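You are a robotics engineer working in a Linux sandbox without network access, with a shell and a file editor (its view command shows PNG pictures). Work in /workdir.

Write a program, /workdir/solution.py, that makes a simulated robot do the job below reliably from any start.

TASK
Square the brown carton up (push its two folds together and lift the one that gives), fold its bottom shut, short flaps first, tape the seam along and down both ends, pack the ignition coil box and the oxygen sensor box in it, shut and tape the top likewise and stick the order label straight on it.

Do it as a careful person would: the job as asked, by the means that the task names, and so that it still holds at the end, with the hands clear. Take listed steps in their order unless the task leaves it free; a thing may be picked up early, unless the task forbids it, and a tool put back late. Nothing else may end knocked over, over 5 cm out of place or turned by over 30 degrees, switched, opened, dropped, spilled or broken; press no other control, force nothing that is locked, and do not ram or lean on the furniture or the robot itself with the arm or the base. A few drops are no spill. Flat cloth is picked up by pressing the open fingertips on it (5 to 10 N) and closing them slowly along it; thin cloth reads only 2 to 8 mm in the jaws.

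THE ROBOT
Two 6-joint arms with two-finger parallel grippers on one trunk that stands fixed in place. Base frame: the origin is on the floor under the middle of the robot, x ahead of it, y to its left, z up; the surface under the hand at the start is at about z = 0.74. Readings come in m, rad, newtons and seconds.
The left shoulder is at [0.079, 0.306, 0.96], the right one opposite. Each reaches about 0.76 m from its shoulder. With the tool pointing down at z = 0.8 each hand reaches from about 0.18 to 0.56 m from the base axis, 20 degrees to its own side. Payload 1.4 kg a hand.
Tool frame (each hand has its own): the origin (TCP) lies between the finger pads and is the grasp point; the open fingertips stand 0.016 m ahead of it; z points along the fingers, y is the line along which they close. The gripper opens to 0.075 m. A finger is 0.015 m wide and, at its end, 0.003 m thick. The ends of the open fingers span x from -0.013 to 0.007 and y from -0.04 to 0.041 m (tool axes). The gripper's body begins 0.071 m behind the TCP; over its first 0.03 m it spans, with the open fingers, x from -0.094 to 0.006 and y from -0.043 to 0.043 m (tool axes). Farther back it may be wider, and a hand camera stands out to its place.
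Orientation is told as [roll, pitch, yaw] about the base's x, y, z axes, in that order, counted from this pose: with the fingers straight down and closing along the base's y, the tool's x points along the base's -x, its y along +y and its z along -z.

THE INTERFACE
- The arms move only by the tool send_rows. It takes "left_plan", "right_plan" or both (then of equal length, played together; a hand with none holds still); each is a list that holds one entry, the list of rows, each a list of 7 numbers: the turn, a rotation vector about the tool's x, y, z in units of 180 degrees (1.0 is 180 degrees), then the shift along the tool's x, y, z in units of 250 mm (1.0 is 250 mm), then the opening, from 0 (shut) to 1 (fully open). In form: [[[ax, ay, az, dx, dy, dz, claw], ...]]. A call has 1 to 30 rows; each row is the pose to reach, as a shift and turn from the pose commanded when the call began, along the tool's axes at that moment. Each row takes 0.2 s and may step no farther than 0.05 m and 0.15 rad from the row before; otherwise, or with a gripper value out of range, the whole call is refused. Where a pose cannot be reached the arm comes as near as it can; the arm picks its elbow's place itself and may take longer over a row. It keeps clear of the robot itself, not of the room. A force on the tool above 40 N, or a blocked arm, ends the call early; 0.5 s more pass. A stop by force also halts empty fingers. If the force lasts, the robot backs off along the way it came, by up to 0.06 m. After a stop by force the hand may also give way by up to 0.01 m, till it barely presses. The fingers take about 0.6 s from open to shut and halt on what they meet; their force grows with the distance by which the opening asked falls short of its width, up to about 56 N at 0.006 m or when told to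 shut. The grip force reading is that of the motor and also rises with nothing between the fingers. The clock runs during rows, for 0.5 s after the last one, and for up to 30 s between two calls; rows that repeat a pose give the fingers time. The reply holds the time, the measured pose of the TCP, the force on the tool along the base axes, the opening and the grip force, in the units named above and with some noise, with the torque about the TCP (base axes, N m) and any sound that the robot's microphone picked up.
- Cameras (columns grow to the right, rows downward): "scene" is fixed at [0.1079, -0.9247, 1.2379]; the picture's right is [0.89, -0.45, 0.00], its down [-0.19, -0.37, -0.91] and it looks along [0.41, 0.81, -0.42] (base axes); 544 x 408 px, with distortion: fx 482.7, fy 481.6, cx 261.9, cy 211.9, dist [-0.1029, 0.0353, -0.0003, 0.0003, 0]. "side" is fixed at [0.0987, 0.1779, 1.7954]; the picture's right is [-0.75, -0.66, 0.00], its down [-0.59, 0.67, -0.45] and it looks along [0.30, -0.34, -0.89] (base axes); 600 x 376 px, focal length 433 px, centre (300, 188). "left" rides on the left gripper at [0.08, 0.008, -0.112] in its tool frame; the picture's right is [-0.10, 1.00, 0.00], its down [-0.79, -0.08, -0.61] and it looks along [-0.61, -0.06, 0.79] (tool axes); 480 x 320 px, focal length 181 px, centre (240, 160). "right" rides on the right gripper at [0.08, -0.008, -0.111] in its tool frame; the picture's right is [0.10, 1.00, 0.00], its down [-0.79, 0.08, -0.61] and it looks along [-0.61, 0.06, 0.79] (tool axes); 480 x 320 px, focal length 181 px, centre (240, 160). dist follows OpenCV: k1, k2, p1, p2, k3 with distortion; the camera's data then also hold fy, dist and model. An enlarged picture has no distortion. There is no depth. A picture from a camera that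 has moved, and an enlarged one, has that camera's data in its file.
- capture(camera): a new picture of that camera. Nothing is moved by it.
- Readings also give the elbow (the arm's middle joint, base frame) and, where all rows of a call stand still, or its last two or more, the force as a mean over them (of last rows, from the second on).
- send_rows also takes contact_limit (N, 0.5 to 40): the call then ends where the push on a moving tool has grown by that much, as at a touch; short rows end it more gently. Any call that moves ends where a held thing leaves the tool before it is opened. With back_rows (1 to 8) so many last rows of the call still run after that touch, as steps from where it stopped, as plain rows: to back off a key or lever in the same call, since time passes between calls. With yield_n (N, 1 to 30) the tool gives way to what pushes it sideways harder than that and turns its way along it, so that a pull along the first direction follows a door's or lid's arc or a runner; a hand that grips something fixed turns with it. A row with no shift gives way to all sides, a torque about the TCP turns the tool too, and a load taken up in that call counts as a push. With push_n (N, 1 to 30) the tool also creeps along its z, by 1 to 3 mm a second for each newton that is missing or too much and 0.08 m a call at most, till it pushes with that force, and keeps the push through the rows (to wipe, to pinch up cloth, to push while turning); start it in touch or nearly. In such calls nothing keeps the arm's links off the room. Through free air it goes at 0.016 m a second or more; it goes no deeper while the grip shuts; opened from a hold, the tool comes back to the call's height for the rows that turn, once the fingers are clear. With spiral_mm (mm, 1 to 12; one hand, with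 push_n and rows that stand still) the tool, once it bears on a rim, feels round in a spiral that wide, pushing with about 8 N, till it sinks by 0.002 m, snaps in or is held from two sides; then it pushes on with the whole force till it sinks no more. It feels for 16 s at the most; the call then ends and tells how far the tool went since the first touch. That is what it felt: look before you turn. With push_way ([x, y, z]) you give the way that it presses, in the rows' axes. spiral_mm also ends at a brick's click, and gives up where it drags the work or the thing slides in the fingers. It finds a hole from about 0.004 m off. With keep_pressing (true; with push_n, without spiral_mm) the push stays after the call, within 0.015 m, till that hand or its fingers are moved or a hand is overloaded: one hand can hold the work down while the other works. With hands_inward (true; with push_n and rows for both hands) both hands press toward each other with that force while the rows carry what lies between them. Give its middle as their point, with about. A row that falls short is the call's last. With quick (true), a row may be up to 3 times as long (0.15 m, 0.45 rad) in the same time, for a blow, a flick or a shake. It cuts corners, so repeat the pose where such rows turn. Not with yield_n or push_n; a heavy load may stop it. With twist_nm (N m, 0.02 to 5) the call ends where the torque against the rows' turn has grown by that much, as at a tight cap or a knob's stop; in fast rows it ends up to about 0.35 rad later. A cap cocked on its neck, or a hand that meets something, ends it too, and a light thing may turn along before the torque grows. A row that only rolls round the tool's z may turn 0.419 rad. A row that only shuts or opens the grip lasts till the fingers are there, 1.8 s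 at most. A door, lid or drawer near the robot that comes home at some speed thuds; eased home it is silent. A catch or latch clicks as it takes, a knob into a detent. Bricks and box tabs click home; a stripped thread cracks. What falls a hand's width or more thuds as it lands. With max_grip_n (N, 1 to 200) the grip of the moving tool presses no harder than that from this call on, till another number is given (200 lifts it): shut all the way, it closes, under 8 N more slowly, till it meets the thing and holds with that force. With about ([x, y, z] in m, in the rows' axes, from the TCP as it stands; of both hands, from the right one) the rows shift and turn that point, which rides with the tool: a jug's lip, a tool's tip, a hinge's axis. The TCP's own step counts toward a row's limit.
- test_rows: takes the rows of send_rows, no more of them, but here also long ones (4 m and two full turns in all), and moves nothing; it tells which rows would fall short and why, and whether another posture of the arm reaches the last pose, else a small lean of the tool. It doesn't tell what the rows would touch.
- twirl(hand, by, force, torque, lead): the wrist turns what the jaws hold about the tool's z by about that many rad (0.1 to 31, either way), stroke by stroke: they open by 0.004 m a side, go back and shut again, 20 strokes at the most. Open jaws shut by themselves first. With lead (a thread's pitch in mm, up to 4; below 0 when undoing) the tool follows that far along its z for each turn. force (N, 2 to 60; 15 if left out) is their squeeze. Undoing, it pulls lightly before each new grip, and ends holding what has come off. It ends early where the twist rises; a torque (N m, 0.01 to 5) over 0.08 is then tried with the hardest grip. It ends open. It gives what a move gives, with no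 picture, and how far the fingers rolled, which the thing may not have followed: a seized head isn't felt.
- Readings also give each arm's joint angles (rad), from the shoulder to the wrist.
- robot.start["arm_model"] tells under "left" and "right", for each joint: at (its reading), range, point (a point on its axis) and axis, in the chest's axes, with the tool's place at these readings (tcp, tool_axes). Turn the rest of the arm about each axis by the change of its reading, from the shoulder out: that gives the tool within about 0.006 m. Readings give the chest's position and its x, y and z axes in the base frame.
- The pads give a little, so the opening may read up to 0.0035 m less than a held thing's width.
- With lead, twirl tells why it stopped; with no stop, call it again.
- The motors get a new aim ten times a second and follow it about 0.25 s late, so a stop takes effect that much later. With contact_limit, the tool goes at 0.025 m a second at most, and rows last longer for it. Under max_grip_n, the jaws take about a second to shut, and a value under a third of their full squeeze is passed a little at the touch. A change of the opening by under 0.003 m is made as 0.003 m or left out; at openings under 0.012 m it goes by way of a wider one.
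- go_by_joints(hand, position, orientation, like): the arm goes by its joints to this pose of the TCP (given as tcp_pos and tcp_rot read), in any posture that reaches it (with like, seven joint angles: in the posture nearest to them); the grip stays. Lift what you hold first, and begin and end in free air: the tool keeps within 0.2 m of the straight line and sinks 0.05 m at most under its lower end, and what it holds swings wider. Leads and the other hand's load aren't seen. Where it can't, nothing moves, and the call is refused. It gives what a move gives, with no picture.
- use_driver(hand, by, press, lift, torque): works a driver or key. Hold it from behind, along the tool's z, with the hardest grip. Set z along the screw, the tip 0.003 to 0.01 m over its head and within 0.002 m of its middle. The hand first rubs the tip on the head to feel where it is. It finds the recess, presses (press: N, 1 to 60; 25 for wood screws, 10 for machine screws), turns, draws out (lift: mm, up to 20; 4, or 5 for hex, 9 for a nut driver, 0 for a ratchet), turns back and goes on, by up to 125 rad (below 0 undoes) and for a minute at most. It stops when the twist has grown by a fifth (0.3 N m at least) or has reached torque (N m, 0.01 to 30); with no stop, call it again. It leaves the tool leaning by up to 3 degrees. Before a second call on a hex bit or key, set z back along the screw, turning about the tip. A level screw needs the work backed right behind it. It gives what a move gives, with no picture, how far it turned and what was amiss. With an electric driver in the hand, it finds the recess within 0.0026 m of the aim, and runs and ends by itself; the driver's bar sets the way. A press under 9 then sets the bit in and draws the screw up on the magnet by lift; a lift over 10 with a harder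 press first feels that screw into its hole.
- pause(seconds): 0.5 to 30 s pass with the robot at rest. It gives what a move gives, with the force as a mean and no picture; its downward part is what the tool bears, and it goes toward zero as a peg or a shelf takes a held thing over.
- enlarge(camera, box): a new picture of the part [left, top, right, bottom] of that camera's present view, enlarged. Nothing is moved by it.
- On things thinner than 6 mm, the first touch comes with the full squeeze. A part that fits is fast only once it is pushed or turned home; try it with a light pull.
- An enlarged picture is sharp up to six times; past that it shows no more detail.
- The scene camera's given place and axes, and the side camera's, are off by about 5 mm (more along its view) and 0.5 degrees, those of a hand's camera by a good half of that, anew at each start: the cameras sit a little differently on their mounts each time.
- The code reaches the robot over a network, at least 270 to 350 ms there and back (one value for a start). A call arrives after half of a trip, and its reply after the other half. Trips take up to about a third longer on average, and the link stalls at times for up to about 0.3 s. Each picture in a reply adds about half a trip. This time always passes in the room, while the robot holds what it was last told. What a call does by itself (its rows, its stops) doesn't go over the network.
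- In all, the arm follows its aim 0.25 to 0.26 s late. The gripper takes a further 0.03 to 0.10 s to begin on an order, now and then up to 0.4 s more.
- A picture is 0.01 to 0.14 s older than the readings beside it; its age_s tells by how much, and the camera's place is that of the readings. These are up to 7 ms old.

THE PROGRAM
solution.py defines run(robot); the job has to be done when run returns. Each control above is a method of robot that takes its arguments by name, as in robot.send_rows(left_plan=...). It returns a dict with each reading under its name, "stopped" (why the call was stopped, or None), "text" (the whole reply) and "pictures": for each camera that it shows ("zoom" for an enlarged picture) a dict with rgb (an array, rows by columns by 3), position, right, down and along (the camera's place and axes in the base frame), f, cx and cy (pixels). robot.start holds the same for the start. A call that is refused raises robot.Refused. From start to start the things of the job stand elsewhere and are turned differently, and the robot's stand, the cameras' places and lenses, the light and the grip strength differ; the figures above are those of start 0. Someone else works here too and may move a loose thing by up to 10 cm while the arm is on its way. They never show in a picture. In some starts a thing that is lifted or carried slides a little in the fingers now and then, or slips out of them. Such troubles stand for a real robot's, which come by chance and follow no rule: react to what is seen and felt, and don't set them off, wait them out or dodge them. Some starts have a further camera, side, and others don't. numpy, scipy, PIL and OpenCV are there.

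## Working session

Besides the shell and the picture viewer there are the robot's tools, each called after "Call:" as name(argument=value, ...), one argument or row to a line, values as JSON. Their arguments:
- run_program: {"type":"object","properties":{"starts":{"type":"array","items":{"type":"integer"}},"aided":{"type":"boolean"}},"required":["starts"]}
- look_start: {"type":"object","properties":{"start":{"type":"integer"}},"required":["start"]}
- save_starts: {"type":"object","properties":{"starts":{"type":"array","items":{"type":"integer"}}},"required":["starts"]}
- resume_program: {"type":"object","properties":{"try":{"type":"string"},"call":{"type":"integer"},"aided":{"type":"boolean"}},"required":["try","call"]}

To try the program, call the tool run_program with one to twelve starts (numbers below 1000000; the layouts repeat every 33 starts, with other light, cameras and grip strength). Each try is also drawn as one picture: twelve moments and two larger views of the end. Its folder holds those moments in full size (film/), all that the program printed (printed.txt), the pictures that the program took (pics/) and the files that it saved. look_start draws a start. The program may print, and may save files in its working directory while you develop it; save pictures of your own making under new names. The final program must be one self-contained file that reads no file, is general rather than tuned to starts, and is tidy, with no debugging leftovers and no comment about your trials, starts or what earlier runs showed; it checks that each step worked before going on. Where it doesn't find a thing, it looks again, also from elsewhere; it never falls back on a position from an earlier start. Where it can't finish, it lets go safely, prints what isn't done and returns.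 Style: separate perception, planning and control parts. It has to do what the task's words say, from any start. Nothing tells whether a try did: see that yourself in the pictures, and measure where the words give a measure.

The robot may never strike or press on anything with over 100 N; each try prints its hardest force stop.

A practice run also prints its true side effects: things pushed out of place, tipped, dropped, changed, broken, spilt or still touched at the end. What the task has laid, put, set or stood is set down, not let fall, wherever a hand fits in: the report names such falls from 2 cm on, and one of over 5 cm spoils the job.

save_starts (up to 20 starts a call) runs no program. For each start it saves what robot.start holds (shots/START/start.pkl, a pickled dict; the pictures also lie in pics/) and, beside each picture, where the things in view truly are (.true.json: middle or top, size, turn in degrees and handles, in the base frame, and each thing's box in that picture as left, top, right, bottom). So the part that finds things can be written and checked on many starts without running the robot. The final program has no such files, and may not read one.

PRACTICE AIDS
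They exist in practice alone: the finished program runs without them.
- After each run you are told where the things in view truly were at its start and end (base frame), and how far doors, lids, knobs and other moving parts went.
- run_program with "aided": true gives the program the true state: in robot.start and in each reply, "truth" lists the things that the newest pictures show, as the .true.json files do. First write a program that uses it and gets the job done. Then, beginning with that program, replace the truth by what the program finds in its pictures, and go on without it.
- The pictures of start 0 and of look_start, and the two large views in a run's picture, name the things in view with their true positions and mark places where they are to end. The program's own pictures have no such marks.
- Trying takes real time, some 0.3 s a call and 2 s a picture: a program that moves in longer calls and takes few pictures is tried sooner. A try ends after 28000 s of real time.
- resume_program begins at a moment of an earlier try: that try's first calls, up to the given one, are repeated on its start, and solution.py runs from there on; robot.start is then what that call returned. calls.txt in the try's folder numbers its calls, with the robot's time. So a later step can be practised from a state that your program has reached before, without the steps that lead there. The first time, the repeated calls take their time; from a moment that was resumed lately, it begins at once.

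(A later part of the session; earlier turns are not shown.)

```bash
cd /workdir && cat src/f_job.py
```

```text
class Job:
    """The steps of the job; each looks first, acts, and checks what came of it."""

    def __init__(self, robot):
        calibration = Calibration()
        self.rig = Rig(robot, calibration)
        self.eyes = Eyes(robot, self.rig.hands, calibration)
        self.left, self.right = self.rig.hands
        self.carton, self.gun, self.feeder, self.leaflet = Carton(), Gun(), Feeder(), Leaflet()
        self.items = [Item('ignition coil box', (0.15, 0.052, 0.045), 'blue', 2.5), Item('oxygen sensor box', (0.11, 0.045, 0.04), 'green', 1.2)]
        self.on_table = []
        self.edge = self.spot = self.gun_home = None

    def steps(self):
        def closing(end):
            return [('fold the right %s flap' % end, self.fold_short, RIGHT), ('fold the left %s flap' % end, self.fold_short, LEFT),
                    ('fold the front %s flap' % end, self.fold_long, FRONT), ('fold the back %s flap' % end, self.fold_long, BACK),
                    ('tape the ' + end, self.tape)]
        return [('find the things', self.survey), ('lay the gun ready', self.park_gun), ('make room', self.make_room),
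                ('draw the carton near', self.slide_carton), ('square the carton up', self.square_up), ('stand it on end', self.stand_up),
                *closing('bottom'), ('turn the carton', self.turn_carton), ('turn it over', self.flip),
                ('pack the first box', self.pack), ('pack the second box', self.pack),
                *closing('top'), ('stick the label on', self.stick_label), ('put the gun back', self.return_gun)]

    def blocks(self, *without):
        return [thing.block() for thing in self.on_table if thing not in (*without, self.left.load, self.right.load)]

    def go(self, hand, *aims, step=0.008, within=1.0, **options):
        self.rig.move({hand: aims}, step, **options)
        if gap(hand.pose, hand.aim.T)[0] > within:
            raise Setback('something holds the %s hand back' % hand.side)

    def travel(self, hand, aim):
        self.rig.travel(hand, aim, self.blocks())

    def watch(self, hand, aside=0.0):
        """Takes the hand out of the way, to where its camera sees the carton."""
        eye = vec(0.3, 0.2 + aside, 1.16) if hand is self.left else vec(0.25, -0.48, 1.16)
        aim = viewpoint(hand, eye, vec(*self.spot, TABLE + 0.1) + Y * aside)
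        if max(gap(aim.T, hand.aim.T)) > 0.05:
            self.travel(hand, aim)

    def see(self, thing, *spread):
        pictures = self.eyes.pictures(thing)
        if not (self.eyes.match([thing], [thing.spread(*spread)], pictures) or self.eyes.find(thing, pictures)):
            raise Setback('the %s is not to be seen' % thing.name)

    def survey(self):
        things = [self.carton, *self.items, self.feeder, self.gun, self.leaflet]
        pictures = []
        for hand in self.rig.hands:
            self.rig.relax(hand)
        for views in (((0.2, 0.22), (0.5, 0.1), (0.2, -0.42), (0.5, -0.42)), ((0.25, 0.05), (0.55, -0.1), (0.25, -0.5), (0.6, -0.3))):
            for hand, eye, target in zip(self.rig.hands, views[::2], views[1::2]):
                self.rig.travel(hand, viewpoint(hand, vec(*eye, 1.18), vec(*target, TABLE)), [Block(np.eye(4), (0, -1, 0), (1, 1, 0.85))])
            pictures += [self.eyes.picture(camera) for camera in self.eyes.first]
        self.on_table = [thing for thing in things if self.eyes.find(thing, pictures)]
        for thing in things:
            if thing not in self.on_table:
                raise Setback('the %s is not to be seen' % thing.name)
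        self.eyes.match(things, [thing.spread(0.005, 0.03) for thing in things], pictures)
        self.edge = table_edge(pictures, things)
        self.choose_spot()

    def choose_spot(self):
        depth = np.clip(0.1 - apply(inv(self.edge), (0, -0.15, TABLE))[0], 0.415, 0.445)
        self.spot = vec(depth, -0.14 - (depth - 0.415))

    def take(self, hand, thing, grasp):
        """Grips the thing where it is seen to lie from just above, and lifts it a little."""
        before = thing.frame
        self.travel(hand, above(hand, before @ grasp, 0.09, width=OPEN))
        self.see(thing, 0.008, 0.06)
        if not near(before, thing.frame, 0.025, 14):
            raise Setback('the %s has moved' % thing.name)
        T = thing.frame @ grasp
        self.go(hand, above(hand, T, 0.045), Aim(T, bears=0), step=0.015)
        self.rig.grip(hand, 0, thing.squeeze)
        if abs(hand.width - thing.width) > 0.006:
            raise Setback('the %s is not in the jaws' % thing.name)
        hand.load, hand.grasp = thing, grasp
        self.go(hand, above(hand, T, 0.008), above(hand, T, 0.03), step=0.012)

    def release(self, hand, width):
        self.rig.grip(hand, width)
        hand.load = None

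    def put(self, hand, place):
        T, thing = place @ hand.grasp, hand.load
        self.travel(hand, above(hand, T, 0.03))
        self.go(hand, above(hand, T, 0.004), above(hand, T, -0.002, bears=0))
        self.release(hand, OPEN)
        thing.put(place)
        self.go(hand, above(hand, T, 0.04), above(hand, T, 0.08), step=0.02)

    def carry(self, thing, hands, places):
        hand, grasp, place = plan_carry(thing, hands, places, self.blocks(thing))
        self.watch(self.left if hand is self.right else self.right)
        self.take(hand, thing, grasp)
        start = thing.frame
        self.put(hand, place)
        return start

    def gun_grasp(self):
        return grasp_at(Gun.handle, 15)

    def park_gun(self):
        """Lays the gun down turned, so that it can be gripped with the camera toward its nose."""
        places = [np.r_[(x, y) - (rot(Z, rad(yaw)) @ Gun.ROLL)[:2], rad(yaw)]
                  for x in np.arange(0.42, 0.53, 0.02) for y in np.arange(-0.69, -0.58, 0.02) for yaw in (25, 35, 45)]
        places.sort(key=lambda p: np.linalg.norm((p - self.gun.state) * (1, 1, 0.1)))
        places = (T for T in free_places(self.gun, places, self.blocks(self.gun), self.edge)
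                  if self.right.margin([Aim(shifted(T @ self.gun_grasp(), Z * 0.04), 5 * Z)]) > 0.15)
        self.gun_home = self.carry(self.gun, [self.right], places)

    def return_gun(self):
        self.carry(self.gun, [self.right], [self.gun_home])
        self.see(self.gun, 0.008, 0.06)
        if not near(self.gun_home, self.gun.frame, 0.03, 17):
            raise Setback('the gun is not where it lay')
        self.watch(self.right)

    def flat_spot(self):
        return flat_pose(min(self.spot[0], 0.43), -0.2, 0)

    def work_place(self, upright=False):
        return flat_pose(self.spot[0], -0.215, rad(12)) if upright or self.carton.stance == Carton.UPRIGHT else flat_pose(*self.spot, rad(20))

    def places_near(self, item, blocks):
        places = np.array(list(itertools.product(np.arange(0.26, 0.56, 0.02), np.arange(-0.44, 0.4, 0.02), np.radians(range(-180, 180, 15)))))
        change = np.c_[places[:, :2] - item.state[:2], 0.05 * wrap(places[:, 2] - item.state[2])]
        return free_places(item, places[np.argsort(np.linalg.norm(change, axis=1))], self.blocks(item) + blocks, self.edge)

    def make_room(self):
        """Moves the items out of the way of the carton and of the hand at its left fold."""
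        zones = [Block(self.flat_spot(), (-0.15, -0.3, 0), (0.15, 0.2, 0.1)), Block(self.flat_spot(), (-0.1, 0, 0), (0.1, 0.27, 0.1))]
        for item in sorted(self.items, key=lambda item: -item.state[1]):
            if min(zone.distance(apply(item.frame, item.balls[:, :3])).min() for zone in zones) < 0.03:
                self.carry(item, self.rig.hands, self.places_near(item, zones))

    def slide_carton(self):
        goal = self.flat_spot()
        for _ in range(4):
            if near(self.carton.frame, goal, 0.02, 6):
                return
            frames = [blend(self.carton.frame, goal, s) for s in np.linspace(0, 1, 7)]
            strokes = {hand: reachable(hand, (dragging(hand, frames, (x, y)) for x in (0, -0.09, 0.09)), 0.03)
                       for hand, y in zip(self.rig.hands, (0.135, -0.115))}
            for hand, stroke in strokes.items():
                self.travel(hand, stroke[0])
            self.rig.move(strokes, 0.01)
            self.carton.put(goal)
            self.see(self.carton, 0.015, 0.1)
        raise Setback('the carton does not follow the fingers')

    def square_up(self):
        left, right, carton = self.left, self.right, self.carton
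        stroke = Squaring(carton.frame)
        self.travel(left, eased(left, stroke.left(0, out=0.015, up=0.09)))
        self.travel(right, stroke.right(2, 0, 0, out=0.015, up=0.09))
        self.see(carton, 0.006, 0.03)
        stroke = Squaring(carton.frame)
        self.rig.move({left: [stroke.left(0, out=0.015, up=0.012), stroke.left(0, out=0.015), stroke.left(2), stroke.left(7)],
                       right: [stroke.right(2, 0, 0, out=0.015, up=0.012), stroke.right(2, 0, -3, out=0.015), stroke.right(2, 2, -3),
                               stroke.right(2, 7, -3)]}, max_grip_n=15)
        stroke.feel(left, right)
        self.rig.move(dict(zip(self.rig.hands, stroke.opening())))
        self.go(left, stroke.left(0, 24, 0.04, 0.03), stroke.left(0, 24, 0.14, 0.13), step=0.025)
        self.go(right, *stroke.overbending())
        carton.state[3] = rad(82)
        self.watch(left)
        self.watch(right)
        self.see(carton, 0.012, 0.08, 0.2)
        if carton.opening < 65:
            raise Setback('the carton has not opened')

    def stand_up(self):
        right, carton = self.right, self.carton
        start, end = carton.frame, self.work_place()
        crease = apply(inv(start), carton.crease(BACK)[:3, 3])
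        self.travel(right, by_upper_flap(start, crease + (-0.02, 0, 0.09), 45, 0.09, width=OPEN))
        self.go(right, *[by_upper_flap(start, crease + (x, 0, z), 25) for x, z in ((-0.055, 0.012), (-0.045, -0.013), (0, -0.018))], step=0.02)
        self.go(right, by_upper_flap(start, crease, 15, width=0.019), step=0.004, max_grip_n=200)
        self.grip_board(right)
        self.go(right, *[eased(right, aim, 0.05 * Z) for aim in vaulting(start, crease, shifted(end, (0.015, -0.015, 0)))], step=0.01)
        self.rig.grip(right, 0.035)
        self.go(right, above(right, right.aim.T, 0.06), step=0.015)
        carton.stance = carton.BOTTOM_UP
        carton.put(end)
        self.see(carton, 0.015, 0.12, 0.2, (0.03, 0.03, 0.1, 0.03))

    def grip_board(self, hand):
        self.rig.grip(hand, 0)
        if not 0.001 < hand.width < 0.007:
            raise Setback('the flap is not in the jaws')

    def see_flap(self, side):
        self.see(self.carton, 0.01, 0.08, 0.06, 0.04 + Carton.LOOSE * np.eye(4)[side])
        return self.carton.flaps[side]

    def fold_short(self, side):
        """Holds the flap bent well past flat, so that it springs back little."""
        right, carton = self.right, self.carton
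        depth = 0.035 if carton.stance == carton.BOTTOM_UP else 0.031

        def stroke():
            return reachable(right, (ramping(right, carton.crease(side), depth, swivel) for swivel in (0, 6, -6, 12, -12, 18, -18)),
                             blocks=carton.part_blocks()[4:8:2])
        self.lead_carton(self.work_place())
        self.watch(self.left)
        self.travel(right, stroke()[0])
        self.see(carton, 0.006, 0.04, 0.03, [0.04] * 4)
        aims = stroke()
        self.go(right, *aims[:-4], rest=2)
        for _ in range(2):
            short = right.point()[2] - carton.crease(side)[2, 3] + depth
            if short > 0.005:
                self.go(right, right.aim.but(T=shifted(right.aim.T, -Z * 0.004)), step=0.002)
        self.rig.pause(25)
        self.go(right, *aims[-4:], step=0.012)
        carton.state[3], carton.state[4 + side] = rad(88), rad(77)
        if self.see_flap(side) < 64:
            raise Setback('the flap has sprung back')

    def take_flap(self, strokes):
        """The left jaws take a long flap; strokes(pitch) gives the choices. Gives what remains of the stroke."""
        def stroke():
            return reachable(self.left, (s for pitch in range(5, 33, 3) for s in strokes(pitch)), 0.05, self.blocks(self.carton))
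        self.travel(self.left, stroke()[0])
        self.see(self.carton, 0.006, 0.04, 0.03, [0.04] * 4)
        aims = stroke()
        self.go(self.left, *aims[:2], step=0.015, within=0.015)
        self.grip_board(self.left)
        return aims[2:]

    def leave_flap(self, aims):
        self.go(self.left, *aims[:-1])
        self.rig.grip(self.left, 0.022)
        self.go(self.left, aims[-1], step=0.015)

    def lead_carton(self, place, shift=0.04, turn=12):
        """Leads the carton to the place by a long flap, unless it is about there."""
        carton = self.carton
        for _ in range(3):
            if near(carton.frame, place, shift, turn):
                return
            self.watch(self.right)
            self.leave_flap(self.take_flap(lambda pitch: [leading(carton.crease(side), carton.flaps[side], pitch, place @ inv(carton.frame))
                                                          for side in (BACK, FRONT)]))
            carton.put(place)
            self.see(carton, 0.01, 0.08, 0.06, [0.05] * 4)
        raise Setback('the carton does not follow the hand')

    def fold_long(self, side):
        """While the first long flap passes over the short ones, the right hand holds them down."""
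        left, right, carton = self.left, self.right, self.carton
        self.lead_carton(self.work_place())
        if side == FRONT:
            self.travel(right, bridging(carton.top, 0.1))
        aims = self.take_flap(lambda pitch: [rolling_over(carton.crease(side), carton.flaps[side], pitch)])
        if side == FRONT:
            self.go(right, bridging(carton.top, 0.025), bridging(carton.top, -0.002, 2))
            self.go(left, *aims[:2], within=0.015)
            self.go(right, bridging(carton.top, 0.11), step=0.015)
            self.watch(right)
        self.go(left, *aims[1:4], within=0.015)
        self.go(left, *aims[4:-2])
        self.rig.pause(10)
        self.leave_flap(aims[-2:])
        carton.state[[3, 4 + RIGHT, 4 + LEFT, 4 + side]] = np.radians((89, 87, 87, 44))
        if self.see_flap(side) < 35:
            raise Setback('the flap has sprung back')

    def tape(self):
        left, right, carton = self.left, self.right, self.carton
        self.lead_carton(flat_pose(self.spot[0], -0.105, rad(52)), 0.018, 4)
        self.travel(left, eased(left, straddling(carton.top, 0.1)))
        self.take(right, self.gun, self.gun_grasp())
        rest = self.gun.frame

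        def gun(along, height, lean, push=0.0, press=0.0):
            return Aim(rolling(top, along, height, lean) @ right.grasp, top[:3, :3] @ (0, push, -press), apply(inv(right.grasp), Gun.ROLLER))
        top = carton.top
        self.travel(right, gun(-0.16, -0.02, -3))
        self.see(carton, 0.006, 0.04, 0.01, [0.05] * 4)
        top = carton.top
        self.go(left, *[straddling(top, *row) for row in ((0.06, 0), (0.045, 0), (0.038, 3, 0.065), (0.03, 7, 0.05), (0.022, 11, 0.04),
                                                         (0.012, 15, 0.033), (0.004, 19, 0.03))])
        carton.state[3:] = math.pi / 2
        self.go(right, gun(-0.14, -0.06, -3), gun(-0.121, -0.06, -3), gun(-0.121, -0.06, -3, 6), gun(-0.121, -0.012, -3, 6), gun(-0.125, -0.012, -3),
                gun(-0.125, 0.018, 0), gun(-0.1, 0.02, 3), gun(-0.1, 0.014, 3, 0, 5), gun(-0.01, 0.014, 5, 0, 5))
        self.go(left, straddling(top, 0.008, 0, 0.03), straddling(top, 0.04, 0, 0.03), straddling(top, 0.04, 0, 0, 0.09, 0.04),
                steadying(top, 0.03), steadying(top, 0.002, 3), steadying(top, 0.002, 18), step=0.015)
        self.go(right, gun(0.05, 0.014, 25, 0, 5), gun(0.103, 0.014, 48, 0, 5), gun(0.1, 0.02, 50), gun(0.13, 0.02, 54), gun(0.13, -0.014, 56))
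        self.go(left, steadying(top, 0.002, 18, 2))
        self.go(right, gun(0.121, -0.014, 56, -6), *[gun(0.121, -0.06, lean, -6) for lean in (56, 46, 38, 30)])
        self.go(left, steadying(top, 0.002, 18))
        self.go(right, gun(0.15, -0.05, 35), gun(0.15, 0.06, 30), gun(0.05, 0.09, 15), step=0.012)
        self.go(left, steadying(top, 0.002), steadying(top, 0.05), eased(left, Aim(shifted(steadying(top, 0.06).T, top[:3, :3] @ (0.03, 0.12, 0)))), step=0.015)
        self.put(right, rest)

    def turn_carton(self):
        carton, sides = self.carton, dict(zip(self.rig.hands, (1, -1)))
        for hand, side in sides.items():
            self.travel(hand, turning(hand, carton.top, side, 0.03, 0.08))
        self.see(carton, 0.01, 0.06)
        tops = [carton.top @ pose(rot(Z, turn), 0) for turn in np.linspace(0, rad(14) - carton.state[2], 7)]
        self.rig.move({hand: [turning(hand, tops[0], side, 0.025), *[turning(hand, top, side, push=1) for top in tops],
                              turning(hand, tops[-1], side, 0.03), turning(hand, tops[-1], side, 0.06, 0.05)] for hand, side in sides.items()})
        carton.put(tops[-1])

    def flip(self):
        carton, sides = self.carton, dict(zip(self.rig.hands, (1, -1)))

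        def pinch(F, *rows, step=0.008):
            self.rig.move({hand: [eased(hand, pinching(F, side, *row)) for row in rows] for hand, side in sides.items()}, step)
        for hand, side in sides.items():
            self.travel(hand, eased(hand, pinching(carton.frame, side, -0.02, 0.15, 0.05)))
        self.see(carton, 0.012, 0.1)
        pinch(carton.frame, (-0.02, 0.09, 0.02), step=0.015)
        pinch(carton.frame, (-0.02, 0.09, 0, 2), (-0.02, 0.09, 0, 8), (0, 0.12, 0, 8), (0.02, 0.14, 0, 8), (0.02, 0.16, 0, 8))
        end = shifted(self.work_place(upright=True), 0.008 * X)
        pinch(end, (-0.05, 0.16, 0, 8), (-0.05, 0.132, 0, 8), (-0.02, 0.12, 0, 8), (0.005, 0.104, 0, 8), (0.02, 0.09, 0, 8), (0.02, 0.09), (0.02, 0.09, 0.025))
        pinch(end, (0, 0.2, 0.08), step=0.02)
        carton.stance, carton.state[4:] = carton.UPRIGHT, 0
        carton.put(end)
        self.see(carton, 0.015, 0.1, 0, [0.08] * 4)

    def pack(self):
        right, carton = self.right, self.carton
        items = [item for item in self.items if item in self.on_table]
        item = min(items, key=lambda i: np.linalg.norm(i.frame[:3, 3] - right.kin.base))
        grasps = [grasp_at(item.handle, Item.LEAN, turned) for turned in (False, True)]

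        def ways(place, spare=0.0):
            return [g for g in grasps if right.kin.ik(shifted(place @ g, Z * 0.02))[1] > spare and can_grasp(right, place @ g, self.blocks(item))]

        def stroke():
            ends = sorted((1, -1), key=lambda end: -end * right.aim.T[:3, 0] @ carton.frame[:3, 1])
            return reachable(right, (packing(right, item, carton.frame, len(items) == 2, end) for end in ends), blocks=carton.part_blocks())
        if not ways(item.frame, 0.1):
            self.carry(item, self.rig.hands, (T for T in self.places_near(item, []) if ways(T, 0.2)))
        self.watch(self.left, 0.22)
        self.take(right, item, max(ways(item.frame), key=lambda g: right.kin.ik(item.frame @ g)[1]))
        self.travel(right, stroke()[0])
        self.see(carton, 0.006, 0.04, 0, [0.04] * 4)
        down = stroke()
        self.go(right, *down, rest=2)
        self.release(right, item.width + 0.009)
        self.on_table.remove(item)
        self.go(right, *down[-2::-1], step=0.012)

    def stick_label(self):
        left, carton = self.left, self.carton
        self.watch(self.right)

        def frames():
            return shifted(self.feeder.frame, Z * Feeder.HEIGHT), carton.top @ pose(rot(Z, -math.pi / 2), (-0.038, 0, BOARD / 2))

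        def strokes():
            source, goal = frames()
            for pitch, swivel, camera in itertools.product((5, 10, 15, 20, 25), (0, 15, -15, 30, -30, 45, -45, 60, -60), (1, -1)):
                way = swivel, pitch, camera
                yield [by_label_end(source, *way, 0.04, 0.05, width=0.036), by_label_end(source, *way, 0.025, 0.004), by_label_end(source, *way),
                       by_label_end(source, *way, 0.005, 0.02), by_label_end(source, *way, 0.01, 0.1), by_label_end(source, *way, 0.01, 0.18),
                       by_label_end(goal, *way, 0, 0.14), by_label_end(goal, *way, 0, 0.07), by_label_end(goal, *way, 0, 0.02),
                       by_label_end(goal, *way, 0, 0.024, width=0.015), by_label_end(goal, *way, 0.03, 0.03), by_label_end(goal, *way, 0.05, 0.08)]
        self.travel(left, reachable(left, strokes(), blocks=self.blocks())[0])
        self.see(self.feeder, 0.006, 0.04)
        stroke = reachable(left, strokes(), blocks=self.blocks())
        self.go(left, *stroke[:3])
        self.rig.grip(left, 0)
        self.go(left, *stroke[3:6], step=0.012)
        self.travel(left, stroke[6])
        self.go(left, *stroke[7:], step=0.006)
        self.travel(left, straddling(carton.top, 0.06, 0, 0.036, -0.038, 0))
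        self.go(left, *[straddling(carton.top, *row, 0.036, -0.038, along) for along in (0, -0.035, 0.035) for row in ((0.015, 0), (0.002, 0), (0.002, 8), (0.002, 0), (0.015, 0))])
        self.watch(left)
```

```bash
cd /workdir && cat src/a_geom.py src/b_things.py
```

```text
import contextlib
import itertools
import math

import numpy as np
import cv2
from scipy.spatial.transform import Rotation
from scipy.linalg import block_diag
from scipy.spatial.distance import cdist

DOWN = np.diag([-1.0, 1.0, -1.0])
X, Y, Z = np.eye(3)
rad = math.radians


def vec(*a):
    return np.array(a, float)


def unit(v):
    v = np.asarray(v, float)
    return v / np.linalg.norm(v)


def rot(axis, angle):
    return Rotation.from_rotvec(unit(axis) * angle).as_matrix()


def rotvec(R):
    return Rotation.from_matrix(R).as_rotvec()


def from_rotvec(v):
    return Rotation.from_rotvec(v).as_matrix()


def wrap(a, period=2 * math.pi):
    return (a + period / 2) % period - period / 2


def pose(R, p):
    T = np.eye(4)
    T[:3, :3] = R
    T[:3, 3] = p
    return T


def inv(T):
    return pose(T[:3, :3].T, -T[:3, :3].T @ T[:3, 3])


def apply(T, P):
    return np.asarray(P, float) @ T[:3, :3].T + T[:3, 3]


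def shifted(T, d):
    return pose(T[:3, :3], T[:3, 3] + np.asarray(d, float))


def blend(A, B, s):
    R = A[:3, :3] @ from_rotvec(s * rotvec(A[:3, :3].T @ B[:3, :3]))
    return pose(R, A[:3, 3] * (1 - s) + B[:3, 3] * s)


def gap(A, B):
    return (np.linalg.norm(A[:3, 3] - B[:3, 3]),
            np.linalg.norm(rotvec(A[:3, :3].T @ B[:3, :3])))


def near(A, B, shift, degrees):
    return np.all(np.less(gap(A, B), (shift, rad(degrees))))


def tool_axes(z, x_hint):
    """Tool orientation with the fingers along z and the camera's side towards x_hint."""
    z = unit(z)
    x = unit(np.asarray(x_hint, float) - z * np.dot(x_hint, z))
    return np.column_stack([x, np.cross(z, x), z])


def from_rpy(rpy):
    return Rotation.from_euler('xyz', rpy).as_matrix() @ DOWN


def to_rpy(R):
    return Rotation.from_matrix(R @ DOWN.T).as_euler('xyz')


class Kinematics:
    """Closed-form kinematics of one arm; its measures come from the robot's own arm model."""
    USED = [0, 1, 3, 4, 5, 6]

    def __init__(self, model, chest):
        at = np.array(model['at'])[self.USED]
        point = np.array(model['point'])[self.USED] + chest
        self.range = np.array(model['range'])[self.USED]
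        self.mirror = float(np.sign(model['axis'][0][2]))
        self.base = vec(point[0][0], point[0][1], point[1][2])
        self.offset = np.linalg.norm((point[1] - point[0])[:2])
        self.upper = np.linalg.norm(point[2] - point[1])
        self.fore = np.linalg.norm(point[3] - point[2])
        plane = rot(Z, self.mirror * at[0])
        fore = plane.T @ (point[3] - point[2])
        self.fore_angle = math.atan2(fore[0], fore[2]) - at[1] - at[2]
        self.range[2, 0] = 0.2 - self.fore_angle
        pitch = at[1] + at[2] + at[3]
        link = plane @ vec(math.sin(pitch), 0, math.cos(pitch))
        self.link = float(np.dot(point[4] - point[3], link))
        centre = point[3] + link * self.link
        self.tool = np.array(model['tool_axes']) @ (np.array(model['tcp']) + chest - centre)

    def chain(self, q):
        """Shoulder, elbow, wrist and wrist centre, the tool's axes and the TCP, for one posture or many."""
        q = np.asarray(q)
        yaw, pitch = self.mirror * q[..., 0], q[..., 1:4].sum(-1)
        out = np.stack([np.cos(yaw), np.sin(yaw), 0 * yaw], -1)
        points = [self.base + out * self.offset]
        for length, a in ((self.upper, q[..., 1]), (self.fore, q[..., 1] + q[..., 2] + self.fore_angle), (self.link, pitch)):
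            points.append(points[-1] + length * (out * np.sin(a)[..., None] + Z * np.cos(a)[..., None]))
        wrist = Rotation.from_euler('ZYX', np.stack([yaw, pitch - math.pi, self.mirror * (math.pi / 2 - q[..., 4])], -1))
        R = wrist.as_matrix() @ DOWN @ Rotation.from_rotvec(self.mirror * q[..., 5:6] * Z).as_matrix()
        return points, R, points[-1] + R @ self.tool

    def fk(self, q):
        return pose(*self.chain(q)[1:])

    def ik(self, T):
        """Joint angles for a tool pose, and their least distance from a limit (below 0: out of reach)."""
        R = T[:3, :3]
        w = T[:3, 3] - R @ self.tool - self.base
        yaw = math.atan2(w[1], w[0])
        c, s = math.cos(yaw), math.sin(yaw)
        M = np.array([[c, s, 0], [-s, c, 0], [0, 0, 1]]) @ R
        zx, zy, zz = M[:, 2]
        bend = math.asin(max(-1, min(1, zy)))
        pitch = math.atan2(zx, zz) % (2 * math.pi)
        x0 = vec(math.cos(pitch), 0, -math.sin(pitch))
        roll = math.atan2(-np.dot(x0, M[:, 1]), np.dot(x0, M[:, 0]))
        r = math.hypot(w[0], w[1]) - self.offset - self.link * math.sin(pitch)
        h = w[2] - self.link * math.cos(pitch)
        d = math.hypot(r, h)
        cosine = (d * d - self.upper ** 2 - self.fore ** 2) / (2 * self.upper * self.fore)
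        elbow = math.acos(max(-1, min(1, cosine)))
        shoulder = math.atan2(r, h) - math.atan2(self.fore * math.sin(elbow), self.upper + self.fore * math.cos(elbow))
        q = vec(self.mirror * yaw, shoulder, elbow - self.fore_angle, 0, math.pi / 2 - self.mirror * bend, self.mirror * roll)
        q[3] = wrap(pitch - q[1] - q[2])
        return q, self.margins(q).min() - max(0, cosine - 1)

    def margins(self, q):
        return np.minimum(q - self.range[:, 0], self.range[:, 1] - q)

    def jacobian(self, q, at=None):
        """Rows: the shift of a point on the tool (else the TCP) and the tool's turn, for a small turn of each joint."""
        points, R, tcp = self.chain(q)
        plane = rot(Z, self.mirror * q[0])
        bend_axis = -self.mirror * plane @ rot(Y, q[1] + q[2] + q[3] - math.pi) @ X
        axes = np.array([self.mirror * Z, plane[:, 1], plane[:, 1], plane[:, 1], bend_axis, self.mirror * R[:, 2]])
        return np.hstack([np.cross(axes, (tcp if at is None else at) - [self.base, *points, points[3]]), axes]).T

    def weight(self, q):
        """The torque of the arm's own weight at each joint."""
        (shoulder, elbow, wrist, centre), R, tcp = self.chain(q)
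        middles = np.array([(shoulder + elbow) / 2, (elbow + wrist) / 2, (wrist + centre) / 2, centre, tcp + R @ (-0.035, 0, -0.09)])
        forces = np.outer((1.4, 1.0, 0.45, 0.4, 0.7), -9.81 * Z)
        return np.tril(np.hstack([forces, np.cross(middles - tcp, forces)]) @ self.jacobian(q), 1).sum(0)


TABLE = 0.74


def flat_pose(x, y, yaw, z=TABLE):
    return pose(rot(Z, yaw), (x, y, z))


def yaw_of(T):
    return math.atan2(T[1, 0], T[0, 0])


class Prism:
    """A convex part of one colour: an outline in x and y, between two heights."""

    def __init__(self, outline, low, high, colour):
        ring, n = np.array(outline, float), len(outline)
        self.colour = colour
        self.corners = np.vstack([np.c_[ring, np.full(n, z)] for z in (low, high)])
        side = np.roll(ring, -1, 0) - ring
        normals = np.c_[side[:, 1], -side[:, 0], np.zeros(n)] / np.linalg.norm(side, axis=1)[:, None]
        self.normals = np.vstack([normals, -Z, Z])
        self.offsets = np.r_[(normals[:, :2] * ring).sum(1), -low, high]
        self.edges = [e for i in range(n) for e in ((i, (i + 1) % n, i, n), (n + i, n + (i + 1) % n, i, n + 1), (i, n + i, (i - 1) % n, i))]

    def hit(self, origin, rays):
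        """The distance at which each ray enters the part, and the normal there."""
        slope = rays @ self.normals.T
        with np.errstate(divide='ignore', invalid='ignore'):
            t = (self.offsets - self.normals @ origin) / slope
        near = np.where(slope < 0, t, -np.inf)
        enter, leave = near.max(1), np.where(slope >= 0, t, np.inf).min(1)
        return np.where((enter < leave) & (enter > 0), enter, np.inf), self.normals[near.argmax(1)]


def slab(x, y, z, colour):
    return Prism([(x[0], y[0]), (x[1], y[0]), (x[1], y[1]), (x[0], y[1])], *z, colour)


def disc(centre, radius, z, colour):
    a = np.arange(20) * math.pi / 10
    return Prism(np.c_[np.cos(a), np.sin(a)] * radius * 1.008 + centre[:2], *z, colour)


def both(a):
    return -a, a


class Block:
    """A box that the arms have to keep clear of."""

    def __init__(self, T, low, high):
        low, high = vec(*low), vec(*high)
        self.T, self.half = pose(T[:3, :3], apply(T, (low + high) / 2)), (high - low) / 2

    def distance(self, P):
        d = np.abs((P - self.T[:3, 3]) @ self.T[:3, :3]) - self.half
        return np.linalg.norm(np.maximum(d, 0), axis=-1) + np.minimum(d.max(-1), 0)


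TRUNK_PARTS = [slab((-0.3, 0.17), both(0.43), (0.79, 0.856), 'dark'), slab((-0.09, -0.01), both(0.04), (0, 1.6), 'dark')]
TRUNK = [Block(np.eye(4), part.corners.min(0), part.corners.max(0)) for part in TRUNK_PARTS]


class Thing:
    """Parts at a place on the table; the state begins with x, y and yaw."""
    yaws, play = range(-75, 76, 15), ()

    def __init__(self, name, parts, state=(0, 0, 0)):
        self.name, self.parts, self.state = name, parts, vec(*state)

    def poses(self, state):
        return [flat_pose(*state)] * len(self.parts)

    def spread(self, shift, turn):
        return [shift, shift, turn]

    @property
    def frame(self):
        return flat_pose(*self.state[:3])

    def put(self, T):
        self.state = np.r_[T[:2, 3], yaw_of(T), self.state[3:]]

    def corners(self):
        return [apply(T, part.corners) for T, part in zip(self.poses(self.state), self.parts)]

    def part_blocks(self):
        return [Block(T, part.corners.min(0), part.corners.max(0)) for T, part in zip(self.poses(self.state), self.parts)]

    def block(self):
        P = apply(inv(self.frame), np.vstack(self.corners()))
        return Block(self.frame, P.min(0) * (1, 1, 0), P.max(0))


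class Item(Thing):
    LEAN = 10
    yaws = range(-90, 90, 15)

    def __init__(self, name, size, colour, weight):
        super().__init__(name, [slab(both(size[0] / 2), both(size[1] / 2), (0, size[2]), colour)])
        self.size, self.width, self.weight, self.squeeze = size, size[1], weight, 25
        self.middle, self.handle = vec(0, 0, size[2] / 2), vec(0, 0, size[2] - 0.006)
        self.balls = np.array([(x, 0, size[2] / 2, 0.62 * size[1]) for x in np.linspace(*both(size[0] / 2 - 0.018), 5)])


class Gun(Thing):
    """The tape gun, lying on its side with the nose along x."""
    ROLL, ROLLER = vec(0.035, 0.0075, 0.029), vec(0.1415, -0.0505, 0.029)
    width, weight, squeeze = 0.022, 4.7, 200
    middle, handle = vec(0.02, 0, 0.029), vec(-0.055, -0.0125, 0.029)
    balls = np.array([(*ROLL, 0.06), (0.1, -0.02, 0.029, 0.04), (0.138, -0.045, 0.029, 0.033)]
                     + [(x, -0.0125, 0.029, 0.023) for x in (-0.06, -0.1, -0.14)])

    def __init__(self):
        super().__init__('tape gun', [disc(self.ROLL, 0.038, (0.003, 0.055), 'red'), disc(self.ROLL, 0.055, (0.005, 0.053), 'brown'),
                                      slab((-0.1535, -0.02), (-0.0235, -0.0015), (0.012, 0.046), 'red')])


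class Feeder(Thing):
    """The label, whose near end juts out, and the feeder on which it lies."""
    HEIGHT = 0.075

    def __init__(self):
        super().__init__('order label', [label_part(self.HEIGHT), slab((-0.018, 0.092), both(0.06), (0, self.HEIGHT - 0.001), 'dark')])


def label_part(height):
    return slab(both(0.05), both(0.032), (height, height + 0.0004), 'white')


class Leaflet(Thing):
    """A sheet that leans back from the middle of its lower edge."""
    LEAN = pose(rot(Y, rad(30)), 0)
    yaws = range(-30, 31, 10)

    def __init__(self):
        super().__init__('leaflet', [slab((0, 0.001), both(0.21), (0, 0.305), 'white')])

    def poses(self, state):
        return [flat_pose(*state) @ self.LEAN]

    def block(self):
        return Block(self.frame @ self.LEAN, (0, -0.21, 0), (0.1, 0.21, 0.305))


class Lifted(Thing):
    """A thing near a pose in space; the state is its shift and turn from there, about one of its points."""

    def __init__(self, thing, T, about):
        super().__init__(thing.name, thing.parts, [0] * 6)
        self.T, self.about = T, pose(np.eye(3), about)

    def poses(self, state):
        return [self.T @ self.about @ pose(from_rotvec(state[3:]), state[:3]) @ inv(self.about)] * len(self.parts)


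LENGTH, WIDTH, HEIGHT, FLAP, BOARD = 0.21, 0.15, 0.101, 0.075, 0.0035
FRONT, RIGHT, BACK, LEFT = range(4)


def panels(opening, first, second):
    """Poses of the four walls and of the flaps at both ends, about the middle of the tube, whose axis is z.

    The long walls run along y. In a wall's frame y points outward; in a flap's frame z runs from its crease.
    """
    across = vec(math.sin(opening), -math.cos(opening), 0) * WIDTH / 2
    folds = [-across + Y * LENGTH / 2, -across - Y * LENGTH / 2, across - Y * LENGTH / 2, across + Y * LENGTH / 2]
    walls, flaps = [], [[], []]
    for i in range(4):
        along = unit(folds[i] - folds[(i + 1) % 4])
        out = np.cross(Z, along)
        walls.append(pose(np.column_stack([along, out, Z]), (folds[i] + folds[(i + 1) % 4]) / 2 + out * BOARD / 2))
        for end, sign, angles in ((0, 1, first), (1, -1, second)):
            c, s = math.cos(angles[i]), math.sin(angles[i])
            hinge = np.array([[sign, 0, 0], [0, c, -s], [0, sign * s, sign * c]])
            flaps[end].append(walls[i] @ pose(hinge, Z * sign * (HEIGHT / 2 - BOARD * (i % 2))))
    return walls + flaps[0] + flaps[1]


class Carton(Thing):
    """State: x, y, yaw, the tube's opening angle, and the angles of the front, right, back and left flap at work."""
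    LYING, BOTTOM_UP, UPRIGHT = range(3)
    LOOSE = 0.2
    yaws = range(-75, 91, 15)

    def __init__(self):
        spans = [LENGTH / 2, WIDTH / 2] * 2
        walls = [slab(both(w), both(BOARD / 2), both(HEIGHT / 2 - BOARD * (i % 2)), 'brown') for i, w in enumerate(spans)]
        flaps = [slab(both(w - 0.003), both(BOARD / 2), (0, FLAP), 'brown') for w in spans]
        super().__init__('carton', walls + flaps * 2, (0, 0, 0, rad(2), 0, 0, 0, 0))
        self.stance = self.LYING

    def body(self, state):
        """The frame of the tube; the flaps at work are at its +z end."""
        if self.stance == self.LYING:
            middle = vec(0, -WIDTH / 2 * (math.cos(state[3]) - 1), BOARD + WIDTH / 2 * math.sin(state[3]))
            return flat_pose(*state[:3]) @ pose(np.column_stack([Z, Y, -X]), middle)
        return flat_pose(*state[:3], TABLE + HEIGHT / 2 + (FLAP if self.stance == self.BOTTOM_UP else BOARD / 2))

    def poses(self, state):
        body = self.body(state)
        return [body @ T for T in panels(state[3], state[4:], [math.pi / 2 * (self.stance == self.UPRIGHT)] * 4)]

    def spread(self, shift, turn, opening=0.0, flaps=(0, 0, 0, 0)):
        return [shift, shift, turn, opening, *flaps]

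    @property
    def play(self):
        """How far the opening and the flaps may have changed unseen."""
        return (0.1, [0] * 4) if self.stance == self.LYING else (0.1, [self.LOOSE] * 4)

    @property
    def opening(self):
        return math.degrees(self.state[3])

    @property
    def flaps(self):
        return np.degrees(self.state[4:])

    @property
    def top(self):
        return self.body(self.state) @ pose(np.eye(3), Z * HEIGHT / 2)

    def crease(self, side):
        """The frame at the middle of a flap's crease, with x pointing into the tube."""
        return self.poses(self.state)[side] @ pose(rot(Z, -math.pi / 2), Z * (HEIGHT / 2 - BOARD * (side % 2)))
```

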